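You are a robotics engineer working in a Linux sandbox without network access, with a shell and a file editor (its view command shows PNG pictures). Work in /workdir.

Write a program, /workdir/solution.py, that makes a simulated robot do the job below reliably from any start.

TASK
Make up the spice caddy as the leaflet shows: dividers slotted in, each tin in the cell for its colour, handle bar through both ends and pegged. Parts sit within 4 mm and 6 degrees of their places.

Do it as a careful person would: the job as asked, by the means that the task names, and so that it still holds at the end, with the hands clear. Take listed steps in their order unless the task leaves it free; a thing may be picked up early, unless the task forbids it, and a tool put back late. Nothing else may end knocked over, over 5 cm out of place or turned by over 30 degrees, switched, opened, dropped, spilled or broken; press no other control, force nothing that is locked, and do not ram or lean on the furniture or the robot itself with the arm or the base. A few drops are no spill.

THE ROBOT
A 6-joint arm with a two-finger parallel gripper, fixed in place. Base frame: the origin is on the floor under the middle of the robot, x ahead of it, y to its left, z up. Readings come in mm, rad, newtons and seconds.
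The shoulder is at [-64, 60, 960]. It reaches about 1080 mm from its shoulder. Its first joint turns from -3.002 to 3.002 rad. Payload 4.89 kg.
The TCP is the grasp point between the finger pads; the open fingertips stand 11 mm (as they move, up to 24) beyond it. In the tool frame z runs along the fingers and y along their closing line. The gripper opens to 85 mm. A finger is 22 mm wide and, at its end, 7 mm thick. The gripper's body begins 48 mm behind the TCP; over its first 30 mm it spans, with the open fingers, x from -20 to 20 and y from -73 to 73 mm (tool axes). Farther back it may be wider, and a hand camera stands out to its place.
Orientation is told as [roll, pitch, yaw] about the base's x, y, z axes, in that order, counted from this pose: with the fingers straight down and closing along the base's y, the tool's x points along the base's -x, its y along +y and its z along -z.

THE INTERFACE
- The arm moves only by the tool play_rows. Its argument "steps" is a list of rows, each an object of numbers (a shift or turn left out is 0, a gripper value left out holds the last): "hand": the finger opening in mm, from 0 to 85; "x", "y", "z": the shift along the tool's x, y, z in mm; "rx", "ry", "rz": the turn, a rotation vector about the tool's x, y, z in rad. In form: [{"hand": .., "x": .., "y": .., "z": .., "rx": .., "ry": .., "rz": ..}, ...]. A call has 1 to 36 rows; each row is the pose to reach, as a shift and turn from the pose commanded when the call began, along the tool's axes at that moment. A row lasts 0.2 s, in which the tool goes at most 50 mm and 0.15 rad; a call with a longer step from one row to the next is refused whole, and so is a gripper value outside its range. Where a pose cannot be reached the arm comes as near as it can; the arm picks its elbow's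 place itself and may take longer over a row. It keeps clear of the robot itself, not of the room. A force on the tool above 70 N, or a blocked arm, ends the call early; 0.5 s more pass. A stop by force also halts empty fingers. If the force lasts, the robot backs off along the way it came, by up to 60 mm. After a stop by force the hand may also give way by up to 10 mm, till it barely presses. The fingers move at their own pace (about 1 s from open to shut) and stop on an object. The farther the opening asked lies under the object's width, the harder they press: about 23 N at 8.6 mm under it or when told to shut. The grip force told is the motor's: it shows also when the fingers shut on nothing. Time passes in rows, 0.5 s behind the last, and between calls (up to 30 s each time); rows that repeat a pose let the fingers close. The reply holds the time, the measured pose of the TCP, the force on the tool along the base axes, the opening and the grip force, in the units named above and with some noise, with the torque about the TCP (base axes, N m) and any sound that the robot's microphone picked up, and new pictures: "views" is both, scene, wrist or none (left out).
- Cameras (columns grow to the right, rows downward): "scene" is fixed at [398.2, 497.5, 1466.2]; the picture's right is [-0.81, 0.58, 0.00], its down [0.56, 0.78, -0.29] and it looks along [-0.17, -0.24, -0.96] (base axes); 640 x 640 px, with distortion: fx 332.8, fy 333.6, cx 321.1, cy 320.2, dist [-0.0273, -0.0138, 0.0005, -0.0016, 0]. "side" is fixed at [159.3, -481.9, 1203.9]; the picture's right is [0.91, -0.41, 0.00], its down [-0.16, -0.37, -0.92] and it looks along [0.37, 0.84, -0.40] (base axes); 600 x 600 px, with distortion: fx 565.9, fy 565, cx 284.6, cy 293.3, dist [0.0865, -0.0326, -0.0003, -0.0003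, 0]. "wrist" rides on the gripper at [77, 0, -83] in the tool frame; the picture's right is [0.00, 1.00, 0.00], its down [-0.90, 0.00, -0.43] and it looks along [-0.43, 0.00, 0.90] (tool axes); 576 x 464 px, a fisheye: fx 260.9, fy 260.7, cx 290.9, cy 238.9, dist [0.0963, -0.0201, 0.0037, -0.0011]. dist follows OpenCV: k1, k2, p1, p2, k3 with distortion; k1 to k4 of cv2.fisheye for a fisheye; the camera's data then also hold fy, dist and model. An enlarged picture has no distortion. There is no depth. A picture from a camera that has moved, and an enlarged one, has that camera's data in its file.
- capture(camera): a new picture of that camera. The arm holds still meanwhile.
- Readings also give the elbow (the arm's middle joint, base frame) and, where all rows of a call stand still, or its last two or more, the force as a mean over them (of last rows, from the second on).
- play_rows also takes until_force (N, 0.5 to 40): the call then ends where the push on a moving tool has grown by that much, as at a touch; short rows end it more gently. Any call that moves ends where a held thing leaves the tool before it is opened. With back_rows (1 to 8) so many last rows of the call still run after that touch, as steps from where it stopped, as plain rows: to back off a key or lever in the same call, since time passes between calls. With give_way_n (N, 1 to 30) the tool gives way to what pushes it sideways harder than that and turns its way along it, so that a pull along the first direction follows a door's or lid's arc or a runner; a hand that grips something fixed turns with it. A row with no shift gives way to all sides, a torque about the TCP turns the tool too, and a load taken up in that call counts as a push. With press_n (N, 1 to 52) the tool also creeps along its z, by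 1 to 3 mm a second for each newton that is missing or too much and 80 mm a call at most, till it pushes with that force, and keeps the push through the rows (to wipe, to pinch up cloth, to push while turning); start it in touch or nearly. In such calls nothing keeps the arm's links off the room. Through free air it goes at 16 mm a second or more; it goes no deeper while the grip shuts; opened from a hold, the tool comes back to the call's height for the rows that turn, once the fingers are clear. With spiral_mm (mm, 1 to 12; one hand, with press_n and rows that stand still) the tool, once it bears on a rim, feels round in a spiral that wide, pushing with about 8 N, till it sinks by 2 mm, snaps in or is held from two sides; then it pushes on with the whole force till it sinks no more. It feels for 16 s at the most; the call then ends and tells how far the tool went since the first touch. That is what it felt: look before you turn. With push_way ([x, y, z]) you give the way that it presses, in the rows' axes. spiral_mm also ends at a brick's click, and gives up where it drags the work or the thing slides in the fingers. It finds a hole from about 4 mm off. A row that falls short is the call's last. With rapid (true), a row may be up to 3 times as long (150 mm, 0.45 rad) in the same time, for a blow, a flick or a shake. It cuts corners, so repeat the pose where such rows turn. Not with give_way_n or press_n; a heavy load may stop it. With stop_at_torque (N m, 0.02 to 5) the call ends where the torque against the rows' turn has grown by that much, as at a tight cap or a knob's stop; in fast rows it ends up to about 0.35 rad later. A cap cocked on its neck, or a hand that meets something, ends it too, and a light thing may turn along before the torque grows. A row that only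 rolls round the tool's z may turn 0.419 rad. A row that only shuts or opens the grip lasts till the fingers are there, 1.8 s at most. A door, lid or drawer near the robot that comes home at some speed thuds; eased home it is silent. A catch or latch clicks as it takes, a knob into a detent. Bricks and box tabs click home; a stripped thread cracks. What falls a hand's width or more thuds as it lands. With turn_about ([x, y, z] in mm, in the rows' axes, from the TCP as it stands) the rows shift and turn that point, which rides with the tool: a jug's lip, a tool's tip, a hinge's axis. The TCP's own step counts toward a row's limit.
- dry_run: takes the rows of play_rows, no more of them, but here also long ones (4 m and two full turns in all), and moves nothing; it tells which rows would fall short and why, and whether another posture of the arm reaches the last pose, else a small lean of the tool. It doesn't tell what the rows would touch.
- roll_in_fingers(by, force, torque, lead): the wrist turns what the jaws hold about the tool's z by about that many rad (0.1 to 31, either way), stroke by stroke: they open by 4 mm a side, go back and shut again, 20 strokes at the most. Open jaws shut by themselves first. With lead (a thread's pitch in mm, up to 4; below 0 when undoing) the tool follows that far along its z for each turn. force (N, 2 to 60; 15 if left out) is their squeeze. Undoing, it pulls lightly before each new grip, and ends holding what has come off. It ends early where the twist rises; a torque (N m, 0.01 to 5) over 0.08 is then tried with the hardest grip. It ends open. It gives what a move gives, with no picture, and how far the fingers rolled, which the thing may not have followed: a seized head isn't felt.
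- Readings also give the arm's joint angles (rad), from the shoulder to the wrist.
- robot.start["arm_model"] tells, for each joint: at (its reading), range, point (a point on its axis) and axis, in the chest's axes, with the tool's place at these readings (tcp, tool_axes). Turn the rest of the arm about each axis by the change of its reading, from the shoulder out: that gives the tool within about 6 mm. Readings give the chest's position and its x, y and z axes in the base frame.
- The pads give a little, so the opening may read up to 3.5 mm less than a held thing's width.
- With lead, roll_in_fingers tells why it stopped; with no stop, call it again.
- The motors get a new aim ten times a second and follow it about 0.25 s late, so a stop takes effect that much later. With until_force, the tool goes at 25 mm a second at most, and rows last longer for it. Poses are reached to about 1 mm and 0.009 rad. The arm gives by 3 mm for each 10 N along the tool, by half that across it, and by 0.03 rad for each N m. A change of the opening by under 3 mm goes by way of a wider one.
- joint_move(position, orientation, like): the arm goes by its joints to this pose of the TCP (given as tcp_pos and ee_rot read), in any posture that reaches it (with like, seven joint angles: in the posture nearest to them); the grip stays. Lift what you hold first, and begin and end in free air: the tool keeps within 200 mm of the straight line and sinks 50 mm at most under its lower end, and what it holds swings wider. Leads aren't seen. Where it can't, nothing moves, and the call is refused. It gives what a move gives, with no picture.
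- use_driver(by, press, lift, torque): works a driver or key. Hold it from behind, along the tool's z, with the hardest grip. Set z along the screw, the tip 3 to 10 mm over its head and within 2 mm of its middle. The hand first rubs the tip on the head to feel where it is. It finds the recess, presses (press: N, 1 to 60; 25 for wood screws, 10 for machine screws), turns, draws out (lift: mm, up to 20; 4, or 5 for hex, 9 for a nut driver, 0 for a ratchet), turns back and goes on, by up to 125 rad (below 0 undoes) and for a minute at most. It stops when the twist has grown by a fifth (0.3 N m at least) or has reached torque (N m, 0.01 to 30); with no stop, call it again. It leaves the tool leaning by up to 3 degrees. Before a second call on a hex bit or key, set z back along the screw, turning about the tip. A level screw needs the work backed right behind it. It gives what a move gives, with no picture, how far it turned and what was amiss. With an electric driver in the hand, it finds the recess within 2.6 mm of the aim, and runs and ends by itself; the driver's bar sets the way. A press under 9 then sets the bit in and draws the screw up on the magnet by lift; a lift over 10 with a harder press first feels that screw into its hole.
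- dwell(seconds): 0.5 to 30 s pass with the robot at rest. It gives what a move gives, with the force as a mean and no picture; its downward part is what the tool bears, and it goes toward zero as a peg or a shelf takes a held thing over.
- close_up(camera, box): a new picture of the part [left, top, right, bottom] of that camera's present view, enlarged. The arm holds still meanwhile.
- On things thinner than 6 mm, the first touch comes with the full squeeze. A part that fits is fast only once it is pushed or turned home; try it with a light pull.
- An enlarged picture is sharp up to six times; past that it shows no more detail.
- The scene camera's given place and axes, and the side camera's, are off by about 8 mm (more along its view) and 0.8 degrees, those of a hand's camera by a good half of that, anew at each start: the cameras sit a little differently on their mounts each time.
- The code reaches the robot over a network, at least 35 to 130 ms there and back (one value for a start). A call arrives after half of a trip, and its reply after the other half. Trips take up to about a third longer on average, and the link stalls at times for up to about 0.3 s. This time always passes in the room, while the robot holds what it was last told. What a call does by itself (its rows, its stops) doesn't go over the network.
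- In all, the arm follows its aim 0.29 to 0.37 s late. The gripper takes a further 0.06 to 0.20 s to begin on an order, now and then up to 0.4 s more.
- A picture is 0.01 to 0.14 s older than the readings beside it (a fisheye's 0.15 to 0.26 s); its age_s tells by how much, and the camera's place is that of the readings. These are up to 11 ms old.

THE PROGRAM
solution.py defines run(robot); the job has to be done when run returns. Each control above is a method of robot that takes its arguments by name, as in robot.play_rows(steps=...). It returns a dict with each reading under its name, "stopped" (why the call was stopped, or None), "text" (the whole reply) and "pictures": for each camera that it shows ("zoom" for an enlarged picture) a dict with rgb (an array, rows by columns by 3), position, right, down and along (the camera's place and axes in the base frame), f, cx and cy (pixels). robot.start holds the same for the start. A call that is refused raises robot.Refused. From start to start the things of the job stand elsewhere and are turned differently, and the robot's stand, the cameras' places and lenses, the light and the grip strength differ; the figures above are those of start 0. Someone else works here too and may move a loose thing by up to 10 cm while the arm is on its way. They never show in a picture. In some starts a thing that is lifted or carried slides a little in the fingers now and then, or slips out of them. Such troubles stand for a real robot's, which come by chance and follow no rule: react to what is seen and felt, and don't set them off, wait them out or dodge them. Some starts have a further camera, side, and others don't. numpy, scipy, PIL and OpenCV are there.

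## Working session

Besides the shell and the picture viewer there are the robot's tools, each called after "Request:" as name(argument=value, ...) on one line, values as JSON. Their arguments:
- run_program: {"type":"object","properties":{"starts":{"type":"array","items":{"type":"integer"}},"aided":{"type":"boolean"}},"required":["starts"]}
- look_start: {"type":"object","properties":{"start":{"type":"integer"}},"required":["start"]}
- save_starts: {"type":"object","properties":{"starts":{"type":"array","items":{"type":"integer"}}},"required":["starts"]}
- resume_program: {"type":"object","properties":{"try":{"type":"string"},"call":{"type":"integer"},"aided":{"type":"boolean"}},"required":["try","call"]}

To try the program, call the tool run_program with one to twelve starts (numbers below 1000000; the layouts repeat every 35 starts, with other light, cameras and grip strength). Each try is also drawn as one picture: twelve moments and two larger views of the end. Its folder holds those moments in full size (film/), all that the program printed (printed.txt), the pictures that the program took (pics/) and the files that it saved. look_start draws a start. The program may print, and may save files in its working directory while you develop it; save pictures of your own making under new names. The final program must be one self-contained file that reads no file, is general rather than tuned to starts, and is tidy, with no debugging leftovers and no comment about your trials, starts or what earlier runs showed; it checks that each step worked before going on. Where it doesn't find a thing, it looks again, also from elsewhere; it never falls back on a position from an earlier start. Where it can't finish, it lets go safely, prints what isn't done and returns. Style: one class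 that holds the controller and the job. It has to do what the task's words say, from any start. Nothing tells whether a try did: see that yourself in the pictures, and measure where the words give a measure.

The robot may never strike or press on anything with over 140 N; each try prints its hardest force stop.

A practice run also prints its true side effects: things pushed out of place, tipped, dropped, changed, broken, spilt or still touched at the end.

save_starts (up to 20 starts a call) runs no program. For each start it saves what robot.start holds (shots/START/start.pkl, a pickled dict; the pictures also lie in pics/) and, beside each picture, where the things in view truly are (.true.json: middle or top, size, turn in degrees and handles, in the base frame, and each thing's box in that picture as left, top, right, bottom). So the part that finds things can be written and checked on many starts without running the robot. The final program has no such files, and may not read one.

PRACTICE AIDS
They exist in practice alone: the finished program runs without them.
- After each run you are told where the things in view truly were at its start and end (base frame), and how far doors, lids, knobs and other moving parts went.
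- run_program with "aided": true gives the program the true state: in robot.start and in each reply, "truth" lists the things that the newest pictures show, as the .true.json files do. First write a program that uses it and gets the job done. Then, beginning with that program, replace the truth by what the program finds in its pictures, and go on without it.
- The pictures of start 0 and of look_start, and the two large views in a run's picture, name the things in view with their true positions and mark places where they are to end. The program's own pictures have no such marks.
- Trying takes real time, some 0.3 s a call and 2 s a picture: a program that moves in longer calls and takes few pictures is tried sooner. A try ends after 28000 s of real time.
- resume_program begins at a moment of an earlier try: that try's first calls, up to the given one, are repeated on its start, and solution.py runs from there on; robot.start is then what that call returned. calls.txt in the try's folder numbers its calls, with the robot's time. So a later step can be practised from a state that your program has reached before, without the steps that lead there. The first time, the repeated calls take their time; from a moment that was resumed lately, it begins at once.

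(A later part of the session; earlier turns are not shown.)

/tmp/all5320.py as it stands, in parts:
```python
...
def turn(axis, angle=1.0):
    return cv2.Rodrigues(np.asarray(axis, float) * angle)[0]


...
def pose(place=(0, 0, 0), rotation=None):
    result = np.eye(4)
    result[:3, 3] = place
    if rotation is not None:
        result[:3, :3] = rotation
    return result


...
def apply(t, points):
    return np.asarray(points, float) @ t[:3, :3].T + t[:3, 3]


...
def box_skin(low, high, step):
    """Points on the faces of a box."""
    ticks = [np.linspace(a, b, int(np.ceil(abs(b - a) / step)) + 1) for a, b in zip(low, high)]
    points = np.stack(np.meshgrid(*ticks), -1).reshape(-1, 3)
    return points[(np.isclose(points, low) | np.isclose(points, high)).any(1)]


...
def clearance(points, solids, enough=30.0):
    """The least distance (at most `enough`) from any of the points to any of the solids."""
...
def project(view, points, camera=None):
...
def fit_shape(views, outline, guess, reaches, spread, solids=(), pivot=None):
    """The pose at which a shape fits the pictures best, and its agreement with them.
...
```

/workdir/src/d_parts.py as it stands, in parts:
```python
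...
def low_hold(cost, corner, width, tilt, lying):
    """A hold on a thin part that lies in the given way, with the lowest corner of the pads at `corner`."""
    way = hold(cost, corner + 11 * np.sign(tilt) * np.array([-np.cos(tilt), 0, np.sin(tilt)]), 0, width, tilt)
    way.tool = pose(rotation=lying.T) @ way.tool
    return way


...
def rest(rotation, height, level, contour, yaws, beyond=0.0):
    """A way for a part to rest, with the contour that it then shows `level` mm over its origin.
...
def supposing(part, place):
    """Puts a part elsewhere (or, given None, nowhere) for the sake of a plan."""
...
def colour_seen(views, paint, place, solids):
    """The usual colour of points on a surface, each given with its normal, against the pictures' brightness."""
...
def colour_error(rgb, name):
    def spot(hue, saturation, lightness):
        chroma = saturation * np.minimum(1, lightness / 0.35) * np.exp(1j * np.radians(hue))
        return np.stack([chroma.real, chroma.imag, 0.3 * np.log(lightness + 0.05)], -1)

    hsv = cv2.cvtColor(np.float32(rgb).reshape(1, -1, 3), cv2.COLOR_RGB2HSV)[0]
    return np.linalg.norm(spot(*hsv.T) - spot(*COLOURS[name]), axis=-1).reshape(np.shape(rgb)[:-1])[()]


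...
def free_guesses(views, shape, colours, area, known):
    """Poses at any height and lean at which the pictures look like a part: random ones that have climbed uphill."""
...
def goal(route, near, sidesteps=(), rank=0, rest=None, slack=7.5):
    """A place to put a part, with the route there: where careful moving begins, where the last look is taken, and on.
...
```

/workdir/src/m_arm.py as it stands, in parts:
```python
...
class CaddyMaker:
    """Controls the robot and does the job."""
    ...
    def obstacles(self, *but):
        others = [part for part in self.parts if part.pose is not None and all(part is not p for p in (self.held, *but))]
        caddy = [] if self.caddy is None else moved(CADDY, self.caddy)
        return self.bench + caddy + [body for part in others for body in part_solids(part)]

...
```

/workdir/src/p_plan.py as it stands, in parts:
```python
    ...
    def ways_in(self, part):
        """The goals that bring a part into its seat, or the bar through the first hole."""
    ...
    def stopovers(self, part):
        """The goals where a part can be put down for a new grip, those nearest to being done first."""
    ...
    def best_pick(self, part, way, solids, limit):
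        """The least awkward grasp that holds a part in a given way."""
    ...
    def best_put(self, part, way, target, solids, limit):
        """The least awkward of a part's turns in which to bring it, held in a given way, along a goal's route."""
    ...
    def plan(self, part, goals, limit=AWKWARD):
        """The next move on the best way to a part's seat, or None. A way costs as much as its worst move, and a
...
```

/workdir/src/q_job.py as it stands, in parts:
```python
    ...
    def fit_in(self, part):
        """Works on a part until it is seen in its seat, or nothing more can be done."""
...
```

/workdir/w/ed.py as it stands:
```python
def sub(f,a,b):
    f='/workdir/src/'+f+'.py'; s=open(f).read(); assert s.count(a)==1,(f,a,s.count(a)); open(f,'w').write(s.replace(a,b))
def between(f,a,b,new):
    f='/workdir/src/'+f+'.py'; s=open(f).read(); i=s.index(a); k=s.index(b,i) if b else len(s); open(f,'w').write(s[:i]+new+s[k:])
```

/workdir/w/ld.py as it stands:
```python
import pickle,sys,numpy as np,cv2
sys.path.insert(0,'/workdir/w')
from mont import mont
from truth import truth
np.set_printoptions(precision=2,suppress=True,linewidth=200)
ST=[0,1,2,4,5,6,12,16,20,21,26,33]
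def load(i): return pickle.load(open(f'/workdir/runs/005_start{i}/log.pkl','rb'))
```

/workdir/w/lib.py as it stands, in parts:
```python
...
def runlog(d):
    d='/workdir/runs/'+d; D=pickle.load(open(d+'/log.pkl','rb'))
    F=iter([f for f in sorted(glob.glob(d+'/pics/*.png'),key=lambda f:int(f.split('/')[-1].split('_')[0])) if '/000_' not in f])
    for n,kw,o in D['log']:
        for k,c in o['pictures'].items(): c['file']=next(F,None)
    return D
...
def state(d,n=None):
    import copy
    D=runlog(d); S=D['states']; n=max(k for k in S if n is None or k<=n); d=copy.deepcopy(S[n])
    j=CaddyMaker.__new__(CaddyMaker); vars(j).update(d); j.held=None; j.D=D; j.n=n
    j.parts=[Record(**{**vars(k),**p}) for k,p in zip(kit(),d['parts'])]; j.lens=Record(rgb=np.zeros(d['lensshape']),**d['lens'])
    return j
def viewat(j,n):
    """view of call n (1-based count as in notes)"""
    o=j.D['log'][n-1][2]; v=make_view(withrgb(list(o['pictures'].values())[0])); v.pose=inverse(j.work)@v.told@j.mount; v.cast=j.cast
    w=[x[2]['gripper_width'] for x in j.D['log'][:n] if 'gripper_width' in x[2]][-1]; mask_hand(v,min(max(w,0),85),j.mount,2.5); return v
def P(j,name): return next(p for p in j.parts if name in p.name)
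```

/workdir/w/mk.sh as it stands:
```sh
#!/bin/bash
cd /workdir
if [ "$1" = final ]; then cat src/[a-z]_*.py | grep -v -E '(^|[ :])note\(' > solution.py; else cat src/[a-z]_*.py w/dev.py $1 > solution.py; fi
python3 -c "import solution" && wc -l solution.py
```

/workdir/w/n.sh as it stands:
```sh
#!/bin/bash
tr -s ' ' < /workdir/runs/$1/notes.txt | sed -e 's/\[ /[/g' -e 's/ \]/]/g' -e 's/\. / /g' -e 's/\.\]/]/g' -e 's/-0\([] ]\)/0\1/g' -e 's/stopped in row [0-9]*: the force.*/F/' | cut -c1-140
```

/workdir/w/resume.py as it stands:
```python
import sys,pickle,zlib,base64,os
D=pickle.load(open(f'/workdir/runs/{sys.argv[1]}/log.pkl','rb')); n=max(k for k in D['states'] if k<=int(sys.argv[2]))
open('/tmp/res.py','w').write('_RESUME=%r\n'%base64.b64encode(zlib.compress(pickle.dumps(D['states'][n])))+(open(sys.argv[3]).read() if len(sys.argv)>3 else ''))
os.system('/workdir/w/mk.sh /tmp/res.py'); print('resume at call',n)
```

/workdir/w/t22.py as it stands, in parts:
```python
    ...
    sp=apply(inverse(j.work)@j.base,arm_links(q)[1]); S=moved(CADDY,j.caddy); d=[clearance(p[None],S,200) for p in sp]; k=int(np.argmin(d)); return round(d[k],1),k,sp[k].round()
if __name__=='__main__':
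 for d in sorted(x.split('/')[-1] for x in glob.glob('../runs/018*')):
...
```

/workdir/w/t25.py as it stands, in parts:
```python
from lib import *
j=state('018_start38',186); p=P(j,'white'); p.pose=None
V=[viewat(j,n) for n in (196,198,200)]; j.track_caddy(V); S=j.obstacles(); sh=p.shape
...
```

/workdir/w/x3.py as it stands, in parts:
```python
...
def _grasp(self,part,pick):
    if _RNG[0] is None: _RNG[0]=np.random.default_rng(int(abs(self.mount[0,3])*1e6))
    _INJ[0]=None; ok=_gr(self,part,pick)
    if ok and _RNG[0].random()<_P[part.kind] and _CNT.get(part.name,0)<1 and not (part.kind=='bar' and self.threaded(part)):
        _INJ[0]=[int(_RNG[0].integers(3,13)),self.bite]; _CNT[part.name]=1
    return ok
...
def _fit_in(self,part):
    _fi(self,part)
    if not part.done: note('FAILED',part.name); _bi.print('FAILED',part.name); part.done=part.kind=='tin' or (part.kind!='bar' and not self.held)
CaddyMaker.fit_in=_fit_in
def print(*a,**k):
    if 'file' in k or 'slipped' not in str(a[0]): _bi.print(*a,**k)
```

Request:
run_program(starts=[4,38,12,21])

```text
start 4: the program ran to its end; ended at 1132 s after 502 calls; force stops 0; side effects: sc tin orange on the floor; picture: runs/020_start4/film.png
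truly, at the start (base frame, mm): short divider middle [580.0, 552.0, 768.0], turned 0.0 degrees; short divider middle [580.0, 598.0, 768.0], turned 0.0 degrees; short divider middle [580.0, 108.0, 768.0], turned 0.0 degrees; short divider middle [580.0, 62.0, 768.0], turned 0.0 degrees; long divider middle [590.0, 330.0, 768.0], turned -90.0 degrees; black spice tin middle [451.0, 476.0, 761.0], turned 87.0 degrees; green spice tin middle [727.0, 75.0, 790.0], turned 127.0 degrees; pink spice tin middle [718.0, 556.0, 790.0], turned 128.0 degrees; white spice tin middle [713.0, -83.0, 780.0], turned -20.0 degrees; blue spice tin middle [801.0, -105.0, 761.0], turned -176.0 degrees; red spice tin middle [821.0, 198.0, 790.0], turned -68.0 degrees; yellow spice tin middle [865.0, 691.0, 780.0], turned 75.0 degrees; purple spice tin middle [641.0, -102.0, 762.0], turned 5.0 degrees; orange spice tin middle [462.0, 645.0, 780.0], turned -32.0 degrees; teal spice tin middle [763.0, 766.0, 761.0], turned -1.0 degrees; handle bar middle [484.0, 160.0, 748.0], turned 87.0 degrees
truly, at the end (base frame, mm): short divider middle [710.0, 301.0, 786.0], turned 0.0 degrees; short divider middle [710.0, 358.0, 786.0], turned 0.0 degrees; short divider middle [586.0, 90.0, 761.0], turned 0.0 degrees; short divider middle [710.0, 243.0, 786.0], turned 0.0 degrees; long divider middle [711.0, 330.0, 786.0], turned -90.0 degrees; black spice tin middle [740.0, 446.0, 808.0], turned -48.0 degrees; green spice tin middle [741.0, 389.0, 808.0], turned -180.0 degrees; pink spice tin middle [741.0, 330.0, 808.0], turned 132.0 degrees; white spice tin middle [741.0, 272.0, 808.0], turned 46.0 degrees; blue spice tin middle [741.0, 212.0, 808.0], turned -150.0 degrees; red spice tin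 middle [680.0, 447.0, 808.0], turned -1.0 degrees; yellow spice tin middle [682.0, 387.0, 808.0], turned 79.0 degrees; purple spice tin middle [681.0, 331.0, 808.0], turned 84.0 degrees; orange spice tin middle [-7.0, 331.0, 22.0], turned 38.0 degrees; teal spice tin middle [553.0, 310.0, 772.0], turned -168.0 degrees; handle bar middle [484.0, 160.0, 748.0], turned 87.0 degrees
short divider 4: no way to take it was found
FAILED short divider 4
orange tin: it was not found
FAILED orange tin
ValueError: matmul: Input operand 1 does not have enough dimensions (has 0, gufunc core with signature (n?,k),(k,m?)->(n?,m?) requires 1)
calls 502 real 1396 cpu 266
[]

start 38: the program ran to its end; ended at 1063 s after 464 calls; force stops 0; side effects: sc tin purple on the floor; picture: runs/020_start38/film.png
truly, at the start (base frame, mm): short divider middle [530.0, 652.0, 768.0], turned 0.0 degrees; short divider middle [530.0, 698.0, 768.0], turned 0.0 degrees; short divider middle [530.0, 208.0, 768.0], turned 0.0 degrees; short divider middle [530.0, 162.0, 768.0], turned 0.0 degrees; long divider middle [540.0, 430.0, 768.0], turned -90.0 degrees; black spice tin middle [772.0, 739.0, 790.0], turned 69.0 degrees; green spice tin middle [639.0, 101.0, 790.0], turned 2.0 degrees; pink spice tin middle [691.0, 835.0, 780.0], turned 69.0 degrees; white spice tin middle [557.0, 103.0, 790.0], turned -18.0 degrees; blue spice tin middle [770.0, 1.0, 761.0], turned -176.0 degrees; red spice tin middle [693.0, 163.0, 790.0], turned -168.0 degrees; yellow spice tin middle [686.0, 641.0, 790.0], turned 102.0 degrees; purple spice tin middle [576.0, 35.0, 780.0], turned 162.0 degrees; orange spice tin middle [437.0, 752.0, 780.0], turned 119.0 degrees; teal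 spice tin middle [615.0, 823.0, 780.0], turned -159.0 degrees; handle bar middle [488.0, 430.0, 768.0], turned -90.0 degrees
truly, at the end (base frame, mm): short divider middle [659.0, 401.0, 786.0], turned 0.0 degrees; short divider middle [659.0, 459.0, 786.0], turned 0.0 degrees; short divider middle [660.0, 343.0, 786.0], turned 0.0 degrees; short divider middle [660.0, 517.0, 786.0], turned 0.0 degrees; long divider middle [659.0, 430.0, 786.0], turned -90.0 degrees; black spice tin middle [691.0, 546.0, 808.0], turned 116.0 degrees; green spice tin middle [691.0, 489.0, 808.0], turned 58.0 degrees; pink spice tin middle [691.0, 430.0, 808.0], turned 45.0 degrees; white spice tin middle [690.0, 372.0, 808.0], turned 42.0 degrees; blue spice tin middle [691.0, 313.0, 808.0], turned -157.0 degrees; red spice tin middle [631.0, 547.0, 808.0], turned -108.0 degrees; yellow spice tin middle [631.0, 489.0, 808.0], turned 128.0 degrees; purple spice tin middle [243.0, -147.0, 21.0], turned -135.0 degrees; orange spice tin middle [438.0, 751.0, 780.0], turned 119.0 degrees; teal spice tin middle [615.0, 823.0, 780.0], turned -159.0 degrees; handle bar middle [488.0, 430.0, 768.0], turned -90.0 degrees
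purple tin: it was not found
FAILED purple tin
ValueError: matmul: Input operand 1 does not have enough dimensions (has 0, gufunc core with signature (n?,k),(k,m?)->(n?,m?) requires 1)
calls 464 real 1303 cpu 265
[]

start 12: the program ran to its end; ended at 831 s after 339 calls; force stops 0; side effects: sc tin white on the floor; picture: runs/020_start12/film.png
truly, at the start (base frame, mm): short divider middle [630.0, 52.0, 768.0], turned 0.0 degrees; short divider middle [630.0, 98.0, 768.0], turned 0.0 degrees; short divider middle [630.0, -392.0, 768.0], turned 0.0 degrees; short divider middle [630.0, -438.0, 768.0], turned 0.0 degrees; long divider middle [640.0, -170.0, 768.0], turned -90.0 degrees; black spice tin middle [703.0, 248.0, 762.0], turned -9.0 degrees; green spice tin middle [874.0, -205.0, 790.0], turned -92.0 degrees; pink spice tin middle [855.0, 92.0, 790.0], turned 10.0 degrees; white spice tin middle [521.0, -443.0, 780.0], turned -90.0 degrees; blue spice tin middle [940.0, -488.0, 780.0], turned -153.0 degrees; red spice tin middle [815.0, -381.0, 790.0], turned 137.0 degrees; yellow spice tin middle [788.0, 260.0, 762.0], turned -178.0 degrees; purple spice tin middle [763.0, -562.0, 780.0], turned -167.0 degrees; orange spice tin middle [510.0, 144.0, 780.0], turned -165.0 degrees; teal spice tin middle [845.0, 246.0, 762.0], turned -178.0 degrees; handle bar middle [588.0, -170.0, 768.0], turned -90.0 degrees
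truly, at the end (base frame, mm): short divider middle [760.0, -199.0, 786.0], turned 0.0 degrees; short divider middle [760.0, -258.0, 786.0], turned 180.0 degrees; short divider middle [760.0, -83.0, 786.0], turned 0.0 degrees; short divider middle [760.0, -141.0, 786.0], turned 0.0 degrees; long divider middle [760.0, -171.0, 786.0], turned -90.0 degrees; black spice tin middle [790.0, -55.0, 808.0], turned -5.0 degrees; green spice tin middle [791.0, -112.0, 808.0], turned -122.0 degrees; pink spice tin middle [790.0, -170.0, 808.0], turned -33.0 degrees; white spice tin middle [64.0, -327.0, 22.0], turned -107.0 degrees; blue spice tin middle [939.0, -488.0, 780.0], turned -153.0 degrees; red spice tin middle [815.0, -381.0, 790.0], turned 137.0 degrees; yellow spice tin middle [788.0, 260.0, 762.0], turned -178.0 degrees; purple spice tin middle [763.0, -562.0, 780.0], turned -167.0 degrees; orange spice tin middle [510.0, 144.0, 780.0], turned -165.0 degrees; teal spice tin middle [845.0, 246.0, 762.0], turned -178.0 degrees; handle bar middle [588.0, -170.0, 768.0], turned -90.0 degrees
white tin: it was not found
FAILED white tin
ValueError: matmul: Input operand 1 does not have enough dimensions (has 0, gufunc core with signature (n?,k),(k,m?)->(n?,m?) requires 1)
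calls 339 real 1106 cpu 248
[]

start 21: the program ran to its end; ended at 960 s after 462 calls; force stops 0; side effects: none; picture: runs/020_start21/film.png
truly, at the start (base frame, mm): short divider middle [480.0, 602.0, 768.0], turned 0.0 degrees; short divider middle [480.0, 648.0, 768.0], turned 0.0 degrees; short divider middle [480.0, 158.0, 768.0], turned 0.0 degrees; short divider middle [480.0, 112.0, 768.0], turned 0.0 degrees; long divider middle [490.0, 380.0, 768.0], turned -90.0 degrees; black spice tin middle [654.0, 782.0, 780.0], turned -117.0 degrees; green spice tin middle [612.0, -52.0, 761.0], turned -8.0 degrees; pink spice tin middle [785.0, 684.0, 780.0], turned -82.0 degrees; white spice tin middle [507.0, -9.0, 780.0], turned -93.0 degrees; blue spice tin middle [764.0, 24.0, 780.0], turned -81.0 degrees; red spice tin middle [689.0, -16.0, 780.0], turned -115.0 degrees; yellow spice tin middle [358.0, 666.0, 780.0], turned 174.0 degrees; purple spice tin middle [616.0, 92.0, 790.0], turned 174.0 degrees; orange spice tin middle [712.0, 682.0, 790.0], turned 137.0 degrees; teal spice tin middle [506.0, 771.0, 780.0], turned -27.0 degrees; handle bar middle [438.0, 380.0, 768.0], turned -90.0 degrees
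truly, at the end (base frame, mm): short divider middle [610.0, 293.0, 786.0], turned 0.0 degrees; short divider middle [609.0, 409.0, 786.0], turned 0.0 degrees; short divider middle [481.0, 136.0, 764.0], turned 0.0 degrees; short divider middle [610.0, 351.0, 786.0], turned 0.0 degrees; long divider middle [609.0, 381.0, 786.0], turned -90.0 degrees; black spice tin middle [640.0, 495.0, 808.0], turned -82.0 degrees; green spice tin middle [641.0, 438.0, 808.0], turned -22.0 degrees; pink spice tin middle [640.0, 381.0, 808.0], turned -68.0 degrees; white spice tin middle [640.0, 323.0, 808.0], turned -27.0 degrees; blue spice tin middle [640.0, 265.0, 808.0], turned 2.0 degrees; red spice tin middle [580.0, 496.0, 808.0], turned -42.0 degrees; yellow spice tin middle [581.0, 439.0, 808.0], turned -30.0 degrees; purple spice tin middle [582.0, 380.0, 808.0], turned -135.0 degrees; orange spice tin middle [580.0, 323.0, 808.0], turned 149.0 degrees; teal spice tin middle [580.0, 263.0, 808.0], turned -140.0 degrees; handle bar middle [610.0, 380.0, 889.0], turned 90.0 degrees
short divider 4: no way to take it was found
FAILED short divider 4
The caddy is made up.
calls 462 real 1182 cpu 130
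[]
```

```bash
cd /workdir/w; sed -i "s/part.done=part.kind=='tin' or (part.kind!='bar' and not self.held)/part.done=part.kind!='bar' and not self.held; part.pose=pose((0,3000,0)) if part.pose is None else part.pose/; s/integers(3,13)/integers(3,10)/" x3.py; for r in 4 38 12 21; do echo == $r; ./n.sh 020_start$r | awk '/plan/{f=1} f' | grep -E 'INJECT|found|lose' | grep -v slipped | cut -c1-90 | sed 's/^\[[0-9]*\] INJECT/I/' | tr '\n' ' ' | sed 's/ I /\nI /g; s/found //g'; echo; done; cat > t27.py <<'EOF'
from lib import *
for d in ('020_start4','020_start21'):
    D=runlog(d); n=[k for k in sorted(D['states']) if not D['states'][k]['parts'][3]['done']][-1]
    j=state(d,n); p=j.parts[3]; S=j.obstacles(p); print(d,n,p.pose[:3,3],p.pose[:3,1]*10)
    pk=[(w,j.best_pick(p,w,S,45)) for w in p.shape.side_holds]; ok=[(w,k) for w,k in pk if k.tool is not None]; print(len(pk),len(ok),[round(k.cost) for w,k in ok])
    G=j.stopovers(p); print([g.rank for g in G])
    for g in [g for g in G if g.rank==2][:20:3]:
        pu=[j.best_put(p,w,g,S,45).cost for w,k in pk]
        with supposing(p,g.rest): on=j.plan(p,j.ways_in(p)+[x for x in G if x.rank<2]); pc=min(j.best_pick(p,w,S,45).cost for w in p.shape.holds)
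        print(g.rest[:3,3],round(min(pu)),round(pc),on and (round(on.cost),on.goal.rank))
EOF
python3 t27.py
```

```text
== 4
I 3 [80] short divider 2 [-123.8 -239.6 11.8] [0 -0.9 -0.5] 0.87 0.13 1
I 7 [109] short divider 3 [-92.6 222.5 18.1] [0 0 1] 0.86 0.06 1 [124] TROUBLE short divider 4 no way to take it was found
I 3 [137] long divider [-120.5 -0.1 18.1] [0 0 1] 0.95 0.11 1
I 6 [166] black tin [-248.9 231.1 11.4] [-0.7 0.7 0] 0.87 0.07 1
I 2 [208] green tin [21 -253.7 40] [0 0 1] 0.92 0.18 1
I 1 [267] blue tin [93.1 -450 11.4] [0.1 -1 0] 0.83 0.19 1
I 6 [483] TROUBLE orange tin it was not 
== 38
I 3 [64] short divider 1 [-129.9 -221.8 18.3] [0 0 1] 0.89 0.13 1 [108] short divider 3 [-111 249.9 18.4] [0 0 1] 0.92 0.08 1
I 5 [121] short divider 3 [-118.4 249.5 18.5] [0 0 1] 0.86 0.07 1
I 4 [164] long divider [-119.4 0.1 18.6] [0 0 1] 0.94 0.15 1
I 7 [259] blue tin [113.7 -456.9 11.8] [0.1 -1 0] 0.83 0.26 1
I 1 [304] yellow tin [83.4 219.2 22] [1 0.1 0] 0.81 0.1 1
I 2 [448] TROUBLE purple tin it was not 
== 12
I 7 [65] short divider 1 [-90.6 169 18.1] [0 0 1] 0.85 0.06 1
I 5 [94] short divider 2 [-90.6 168.5 18.3] [0 0 1] 0.92 0.28 1
I 2 [153] long divider [-114.7 -1.8 30.5] [0 0 1] 0.95 0.18 1
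I 3 [323] TROUBLE white tin it was not 
== 21
I 0 [86] short divider 2 [-69.2 39.3 21.7] [-0.1 0 1] 0.85 0.29 1 [116] TROUBLE short divider 4 no way to take it was found
I 7 [160] green tin [14.9 -401.1 29.3] [0 0 1] 0.89 0.19 1
I 1 [189] pink tin [173.7 294.7 29.8] [0 0 1] 0.84 0.2 1
I 2 [268] yellow tin [-260.9 229.8 12.8] [-0.2 -1 0] 0.8 0.08 1
I 3 [297] purple tin [6.8 -288.1 39.6] [0 0 1] 0.92 0.12 1
I 3 [325] orange tin [103.1 302.3 40] [0 0 1] 0.84 0.17 1
I 0 [373] handle bar [-177.2 0.5 18.3] [0 0 1] 0.95 0.05 1
I 6 [416] right peg [161.5 -277.5 20.5] [0 0 1] 0.69 0.09 1
I 6 [446] left peg [76 237.6 31.5] [0 0 1] 0.81 0.12 1 
020_start4 109 [-123.8 -239.6   11.8] [-0.   5.1 -8.6]
76 0 []
[1, 1, 1, 2, 2, 2, 2, 2, 2, 2, 2, 2, 2, 2, 2, 3, 3, 3, 3, 3, 3, 3, 3, 3, 3]
[-166.5 -268.    61.5] 1 1 (6, 0)
[ -93.5 -268.    61.5] 1 1 (6, 0)
[ -93.5 -222.    61.5] 1 45 None
[-166.5  268.    61.5] 1 1 (6, 0)
020_start21 101 [-130.3  268.1   18.2] [ 0.  10.   0.1]
76 0 []
[1, 1, 1, 1, 2, 2, 2, 2, 2, 2, 2, 2, 2, 2, 2, 2, 2, 2, 2, 2, 3, 3, 3, 3, 3, 3, 3, 3]
[-166.5 -268.    61.5] 1 1 (6, 0)
[ -93.5 -268.    61.5] 1 45 None
[ -93.5 -222.    61.5] 1 45 None
[-166.5  222.    61.5] 1 1 (6, 0)
[-166.5  268.    61.5] 1 4 (9, 1)
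[-93.5 268.   61.5] 1 1 (6, 0)
```

```bash
cd /workdir/w; cat > e6.py <<'EOF'
from ed import *
between('d_parts','    across = [low_hold','    return Record(\n        bodies=bodies, skin=box_skin(-size','''    across = [low_hold(abs(x) / 25 + 3 * abs(tilt) + 12 * abs(lean),
                       np.array([x, 0, -1.4 - 18 * abs(np.sin(lean))]), 36 * np.cos(lean) + 5 * abs(np.sin(lean)), tilt,
                       turn(X, side * np.pi / 2 + lean))
              for x in np.arange(-3, 4) * 15 for tilt in np.arange(-4, 5) * 0.21 for side in (1, -1)
              for lean in np.arange(-3, 4) * 0.17]
''')
EOF
python3 e6.py; python3 t27.py | cut -c1-100 | head -3; ./n.sh 020_start21 | awk '/INJECT/{f=1} /plan long/{exit} f' | grep -v -E 'in hand|loose|guide|caddy' | cut -c1-100;  cat > x1.py <<'EOF'
def _make_up(self):
    for p in self.parts[:4]:
        if not p.done: self.fit_in(p)
CaddyMaker.make_up=_make_up
EOF
python3 resume.py 020_start4 124 x1.py
```

```text
020_start4 109 [-123.8 -239.6   11.8] [-0.   5.1 -8.6]
886 45 [7, 9, 6, 9, 7, 9, 6, 9, 6, 9, 9, 6, 9, 9, 9, 7, 10, 7, 9, 7, 9, 6, 9, 7, 9, 9, 6, 9, 9, 6, 9
[1, 1, 1, 2, 2, 2, 2, 2, 2, 2, 2, 2, 2, 2, 2, 3, 3, 3, 3, 3, 3, 3, 3, 3, 3]
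[71] INJECT 0
[74] lose short divider 2 it slipped out of the fingers
[74] TROUBLE short divider 2 it slipped out of the fingers
[74] search short divider 2 [-125.5 -220.3 77.7]
[80] measure short divider 3 [0.6 0.5 0.7] [-0.5 15.1 -3.5] 0.82 3
[80] measure green tin [0.1 0.4 0.2] [-9.7 1.2 -9.8] 0.8 2
[80] measure white tin [-0.1 0.6 0.9] [1.4 2 -2] 0.81 3
[80] measure purple tin [0.6 0.2 -1.1] [0.8 -4.4 0.4] 0.81 2
[86] measure short divider 3 [-0.5 -0.2 -0.4] [-6.8 -17 3.4] 0.86 3
[86] measure long divider [0.1 -0.1 0.3] [0.6 -6.6 0.7] 0.85 3
[86] measure purple tin [-0.5 0 1.4] [-5.3 -0.7 0.7] 0.81 2
[86] measure handle bar [0.1 0.2 0.3] [-0.1 5.9 0.1] 0.88 3
[86] found short divider 2 [-69.2 39.3 21.7] [-0.1 0 1] 0.85 0.29 1
[86] plan short divider 2 0.0 hold [0 0 23.3 0 0 0] 21 to 0 [0.1 -28.9 36.4]
[88] measure short divider 2 [0 0.3 -0.2] [0.9 0.6 0.3] 0.88 1
[90] grasp short divider 2 [-0.9 -0.4 -1.2 2.1 3.8 -3.2] 4.8 [1 -0.6 0.4]
[101] measure short divider 2 [0.1 -0.6 0.1] [0.3 -5.6 -1.4] 0.9 1
[101] seated? short divider 2 [0.1 -0.6 0.1] [-0.3 0]
[101] plan short divider 3 0.1 hold [0 0 23.3 0 0 0] 21 to 0 [-0.1 29.4 35.7]
[103] measure short divider 3 [0.4 0.2 0] [-2 -0.5 0.1] 0.94 1
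[105] grasp short divider 3 [-0.2 0.5 -0.6 0 -4.3 0.6] 5.0 [-0.4 -1.4 -0.3]
[116] measure short divider 3 [-0.2 0.2 0.1] [-0.1 -6.1 -0.4] 0.9 1
[116] seated? short divider 3 [-0.2 0.2 0.1] [-0.3 0]
[116] TROUBLE short divider 4 no way to take it was found
[116] FAILED short divider 4
1733 solution.py
resume at call 124
```

Request:
resume_program(try="020_start4", call=124)

```text
start 4: the program ran to its end; ended at 273 s after 1 calls; force stops 0; side effects: none; picture: runs/021_start4/film.png
truly, at the start (base frame, mm): short divider middle [580.0, 552.0, 768.0], turned 0.0 degrees; short divider middle [580.0, 598.0, 768.0], turned 0.0 degrees; short divider middle [580.0, 108.0, 768.0], turned 0.0 degrees; short divider middle [580.0, 62.0, 768.0], turned 0.0 degrees; long divider middle [590.0, 330.0, 768.0], turned -90.0 degrees; black spice tin middle [451.0, 476.0, 761.0], turned 87.0 degrees; green spice tin middle [727.0, 75.0, 790.0], turned 127.0 degrees; pink spice tin middle [718.0, 556.0, 790.0], turned 128.0 degrees; white spice tin middle [713.0, -83.0, 780.0], turned -20.0 degrees; blue spice tin middle [801.0, -105.0, 761.0], turned -176.0 degrees; red spice tin middle [821.0, 198.0, 790.0], turned -68.0 degrees; yellow spice tin middle [865.0, 691.0, 780.0], turned 75.0 degrees; purple spice tin middle [641.0, -102.0, 762.0], turned 5.0 degrees; orange spice tin middle [462.0, 645.0, 780.0], turned -32.0 degrees; teal spice tin middle [763.0, 766.0, 761.0], turned -1.0 degrees; handle bar middle [484.0, 160.0, 748.0], turned 87.0 degrees
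truly, at the end (base frame, mm): short divider middle [709.0, 300.0, 786.0], turned 0.0 degrees; short divider middle [710.0, 359.0, 786.0], turned 0.0 degrees; short divider middle [586.0, 90.0, 761.0], turned 0.0 degrees; short divider middle [709.0, 243.0, 786.0], turned 0.0 degrees; long divider middle [590.0, 330.0, 768.0], turned -90.0 degrees; black spice tin middle [451.0, 476.0, 761.0], turned 87.0 degrees; green spice tin middle [727.0, 75.0, 790.0], turned 127.0 degrees; pink spice tin middle [718.0, 556.0, 790.0], turned 128.0 degrees; white spice tin middle [713.0, -83.0, 780.0], turned -20.0 degrees; blue spice tin middle [801.0, -105.0, 761.0], turned -176.0 degrees; red spice tin middle [821.0, 198.0, 790.0], turned -68.0 degrees; yellow spice tin middle [865.0, 691.0, 780.0], turned 75.0 degrees; purple spice tin middle [641.0, -102.0, 762.0], turned 5.0 degrees; orange spice tin middle [462.0, 645.0, 780.0], turned -32.0 degrees; teal spice tin middle [763.0, 766.0, 761.0], turned -1.0 degrees; handle bar middle [484.0, 160.0, 748.0], turned 87.0 degrees
Not in place: long divider, black tin, green tin, pink tin, white tin, blue tin, red tin, yellow tin, purple tin, orange tin, teal tin, handle bar, right peg, left peg
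calls 1 real 1 cpu 1
[]
```

```bash
cd /workdir/w; ./n.sh $(ls ../runs | tail -1) | grep -v caddy | cut -c1-100 | head -50; cat > t28.py <<'EOF'
from lib import *
CASES=[('018_start38',186,(196,198,200),'white',(-117,-320,38)),('020_start21',74,(76,78,80),'divider 2',(-129,-244,14)),('020_start4',74,(76,78,80),'divider 2',(-124,-240,11))]
def case(k):
    d,n,ns,name,c=CASES[k]; j=state(d,n); p=P(j,name); p.pose=None
    V=[viewat(j,n) for n in ns]; c=np.array(c,float); return j,p,V,c,np.repeat(c[:2],2)+[-170,170,-170,170]
if __name__=='__main__':
  for k in range(len(CASES)):
    j,p,V,c,area=case(k); S=j.obstacles(); sh=p.shape; t=time.time()
    G=free_guesses(V,sh,{p.colour},area,S[len(j.bench):]); print(len(G),round(time.time()-t,1),[i for i,g in enumerate(G) if np.linalg.norm(g[:3,3]-c)<10][:6])
    reaches=sh.detail*np.array([3,2,1.4,1,.6,.4])
    for g in [g for g in G if np.linalg.norm(g[:3,3]-c)<10][:2]:
        pl,f=max((fit_shape(V,sh.outline,s,reaches,[5,5,5,.1,.1,.1],S) for s in (g,g@sh.lookalike)),key=credit); rgb=colour_seen(V,sh.paint,pl,S)
        print('  ',pl[:3,3],pl[:3,2]*10,round(f,2),round(clearance(apply(pl,sh.skin),S),1),rgb*100,round(colour_error(rgb,p.colour),2),[round(v.brightness,2) for v in V])
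EOF
python3 t28.py | sed 's/np.float32//g'
```

```text
47 3.1 []
217 2.9 []
34 3.1 [0, 1, 2, 3, 12, 25]
   [-123.7 -238.7    9.5] [ 0.  -9.2 -3.8] 0.73 -1.3 [108.6  98.1  78.8] 0.11 [(0.76), (0.65), (0.77)]
   [-123.7 -238.7    9.5] [ 0.  -9.2 -3.8] 0.73 -1.3 [108.6  98.1  78.8] 0.11 [(0.76), (0.65), (0.77)]
```

```bash
cd /workdir/w; sed -i 's/^def _make_up(self):/def _make_up(self):\n    self.parts[3].done=False/' x1.py; python3 resume.py 020_start4 124 x1.py; python3 - <<'EOF'
from t28 import *
j,p,V,c,area=case(1); ims=[]
for v in V:
    u=project(v,c).astype(int); im=cv2.resize((v.rgb[...,::-1]*255).astype(np.uint8),None,fx=1.5,fy=1.5,interpolation=cv2.INTER_CUBIC); u=(u*1.5).astype(int)
    ims.append(im[u[1]-180:u[1]+180,u[0]-200:u[0]+200])
cv2.imwrite('o.png',np.hstack(ims))
EOF
```

```text
1734 solution.py
resume at call 124
```

Request:
resume_program(try="020_start4", call=124)

```text
start 4: the program ran to its end; ended at 683 s after 163 calls; force stops 0; side effects: none; picture: runs/022_start4/film.png
truly, at the start (base frame, mm): short divider middle [580.0, 552.0, 768.0], turned 0.0 degrees; short divider middle [580.0, 598.0, 768.0], turned 0.0 degrees; short divider middle [580.0, 108.0, 768.0], turned 0.0 degrees; short divider middle [580.0, 62.0, 768.0], turned 0.0 degrees; long divider middle [590.0, 330.0, 768.0], turned -90.0 degrees; black spice tin middle [451.0, 476.0, 761.0], turned 87.0 degrees; green spice tin middle [727.0, 75.0, 790.0], turned 127.0 degrees; pink spice tin middle [718.0, 556.0, 790.0], turned 128.0 degrees; white spice tin middle [713.0, -83.0, 780.0], turned -20.0 degrees; blue spice tin middle [801.0, -105.0, 761.0], turned -176.0 degrees; red spice tin middle [821.0, 198.0, 790.0], turned -68.0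 degrees; yellow spice tin middle [865.0, 691.0, 780.0], turned 75.0 degrees; purple spice tin middle [641.0, -102.0, 762.0], turned 5.0 degrees; orange spice tin middle [462.0, 645.0, 780.0], turned -32.0 degrees; teal spice tin middle [763.0, 766.0, 761.0], turned -1.0 degrees; handle bar middle [484.0, 160.0, 748.0], turned 87.0 degrees
truly, at the end (base frame, mm): short divider middle [709.0, 300.0, 786.0], turned 0.0 degrees; short divider middle [710.0, 359.0, 786.0], turned 0.0 degrees; short divider middle [591.0, 90.0, 761.0], turned 0.0 degrees; short divider middle [709.0, 243.0, 786.0], turned 0.0 degrees; long divider middle [590.0, 330.0, 768.0], turned -90.0 degrees; black spice tin middle [451.0, 476.0, 761.0], turned 87.0 degrees; green spice tin middle [727.0, 75.0, 790.0], turned 127.0 degrees; pink spice tin middle [718.0, 556.0, 790.0], turned 128.0 degrees; white spice tin middle [713.0, -83.0, 780.0], turned -20.0 degrees; blue spice tin middle [801.0, -105.0, 761.0], turned -176.0 degrees; red spice tin middle [821.0, 198.0, 790.0], turned -68.0 degrees; yellow spice tin middle [865.0, 691.0, 780.0], turned 75.0 degrees; purple spice tin middle [641.0, -102.0, 762.0], turned 5.0 degrees; orange spice tin middle [462.0, 645.0, 780.0], turned -32.0 degrees; teal spice tin middle [763.0, 766.0, 761.0], turned -1.0 degrees; handle bar middle [484.0, 160.0, 748.0], turned 87.0 degrees
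short divider 4: the fingers did not close on it
short divider 4: the fingers did not close on it
short divider 4: the fingers did not close on it
short divider 4: the fingers did not close on it
short divider 4: the fingers did not close on it
short divider 4: the fingers did not close on it
short divider 4: the fingers did not close on it
short divider 4: the fingers did not close on it
short divider 4: the fingers did not close on it
short divider 4: the fingers did not close on it
short divider 4: the fingers did not close on it
short divider 4: the fingers did not close on it
short divider 4: the fingers did not close on it
short divider 4: the fingers did not close on it
Not in place: short divider 4, long divider, black tin, green tin, pink tin, white tin, blue tin, red tin, yellow tin, purple tin, orange tin, teal tin, handle bar, right peg, left peg
calls 163 real 303 cpu 91
[]
```

```bash
cd /workdir/w; ./n.sh $(ls ../runs | tail -1) | grep -v caddy | cut -c1-100 | head -50
```

```text
[0] plan short divider 4 14.5 hold [0.6 13.5 -7.6 -2045 -255.6 435.9] 49.85968850966158 to 2 [-166.5
[2] measure short divider 4 [0 0 -0.6] [1.5 -0.8 0.3] 0.87 1
[4] grasp short divider 4 [-0.3 -0.8 -1.6 4 0.5 1.8] 22.3 [-0.5 -3.3 4.6]
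[6] lose short divider 4 the fingers did not close on it
[6] TROUBLE short divider 4 the fingers did not close on it
[6] search short divider 4 [-123.7 -239.6 11.2]
[12] measure green tin [0 0 0] [-1.6 -0.1 0.2] 0.87 3
[12] measure white tin [0.2 -0.4 -0.4] [0.4 1.2 -1] 0.89 2
[12] measure purple tin [0.2 0.1 -0.3] [-9.9 -0.3 -2.4] 0.93 2
[12] measure handle bar [0.1 0 0.4] [-0.9 -6.8 0.3] 0.98 3
[12] measure right peg [0.1 0 0.2] [-10.3 1 0.1] 0.9 3
[12] found short divider 4 [-123.3 -239.7 11.7] [0 -0.9 -0.5] 0.84 0.13 1
[12] plan short divider 4 14.6 hold [0.6 13.5 -7.6 -2045 -255.6 435.9] 49.85968850966158 to 2 [-166.
[14] measure short divider 4 [0.1 -0.2 -0.6] [1.3 -0.7 -0.4] 0.87 1
[16] grasp short divider 4 [-0.2 -0.2 -1.5 2 5 -5.3] 22.8 [-2.4 -1.7 3.8]
[18] lose short divider 4 the fingers did not close on it
[18] TROUBLE short divider 4 the fingers did not close on it
[18] search short divider 4 [-123.1 -239.9 11.2]
[24] measure green tin [0.3 -0.2 -0.3] [-0.6 2.3 0.1] 0.89 3
[24] measure white tin [-0.3 0.1 0.2] [-0.3 -1.7 -0.8] 0.88 2
[24] measure purple tin [-0.1 -0.1 -0.1] [-3.9 0.2 -0.7] 0.94 2
[24] measure handle bar [-0.3 -0.2 -1.3] [0.9 1.9 -0.2] 0.98 3
[24] measure right peg [-0.1 -0.2 -0.5] [-3.4 -2.3 0] 0.9 3
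[24] found short divider 4 [-123.2 -239.8 11.4] [0 -0.9 -0.5] 0.84 0.13 1
[24] plan short divider 4 14.9 hold [0.6 13.5 -7.6 -2045 -255.6 435.9] 49.85968850966158 to 2 [-166.
[26] measure short divider 4 [0.4 0 -0.3] [1.5 -1.1 -1.1] 0.87 1
[28] grasp short divider 4 [-0.3 -0.6 -1.9 1.4 2.4 -2.8] 22.4 [-3.1 -2.6 5.6]
[30] lose short divider 4 the fingers did not close on it
[30] TROUBLE short divider 4 the fingers did not close on it
[30] search short divider 4 [-122.8 -239.8 11.1]
[36] measure green tin [-0.2 0.1 0.3] [1 -1.8 0.3] 0.88 3
[36] measure white tin [0 0.2 0.2] [0.1 0.2 -1] 0.89 2
[36] measure purple tin [0 0.3 0.4] [4 0.9 2.3] 0.92 2
[36] measure handle bar [0.2 0.2 0.8] [-0.6 4.2 0.3] 0.98 3
[36] measure right peg [0 0.2 0.5] [0.9 -3.3 0] 0.91 3
[36] found short divider 4 [-122.5 -239.4 12] [0 -0.9 -0.5] 0.87 0.13 1
[36] plan short divider 4 14.6 hold [0.6 13.5 -7.6 -2045 -255.6 435.9] 49.85968850966158 to 2 [-166.
[38] measure short divider 4 [-0.3 -0.1 -0.6] [1.2 -0.3 0.1] 0.88 1
[40] grasp short divider 4 [0 1.2 -1.8 -3.4 1.1 -6.1] 20.8 [-1.9 4.6 4.9]
[42] lose short divider 4 the fingers did not close on it
[42] TROUBLE short divider 4 the fingers did not close on it
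[42] search short divider 4 [-122.8 -239.5 11.3]
[48] measure green tin [-0.2 -0.1 0.3] [-0.9 2.7 -0.4] 0.85 3
[48] measure white tin [0 -0.2 -0.1] [-1 0.8 -0.3] 0.87 2
[48] measure purple tin [0 -0.2 0.1] [-6.3 0 -4.2] 0.92 2
[48] measure handle bar [-0.1 -0.1 -0.5] [0 -11 0] 0.98 3
[48] measure right peg [-0.1 -0.2 -0.2] [1.2 7.3 0.1] 0.9 3
[48] found short divider 4 [-121.4 -238.9 10] [0 -0.9 -0.4] 0.75 0.11 1
[48] plan short divider 4 12.9 hold [-0.6 17.1 -6 -1878.7 283.1 -400.4] 51.606603419724536 to 2 [-16
[50] measure short divider 4 [-0.6 0.1 0.2] [0.2 -0.2 0.3] 0.6 1
```

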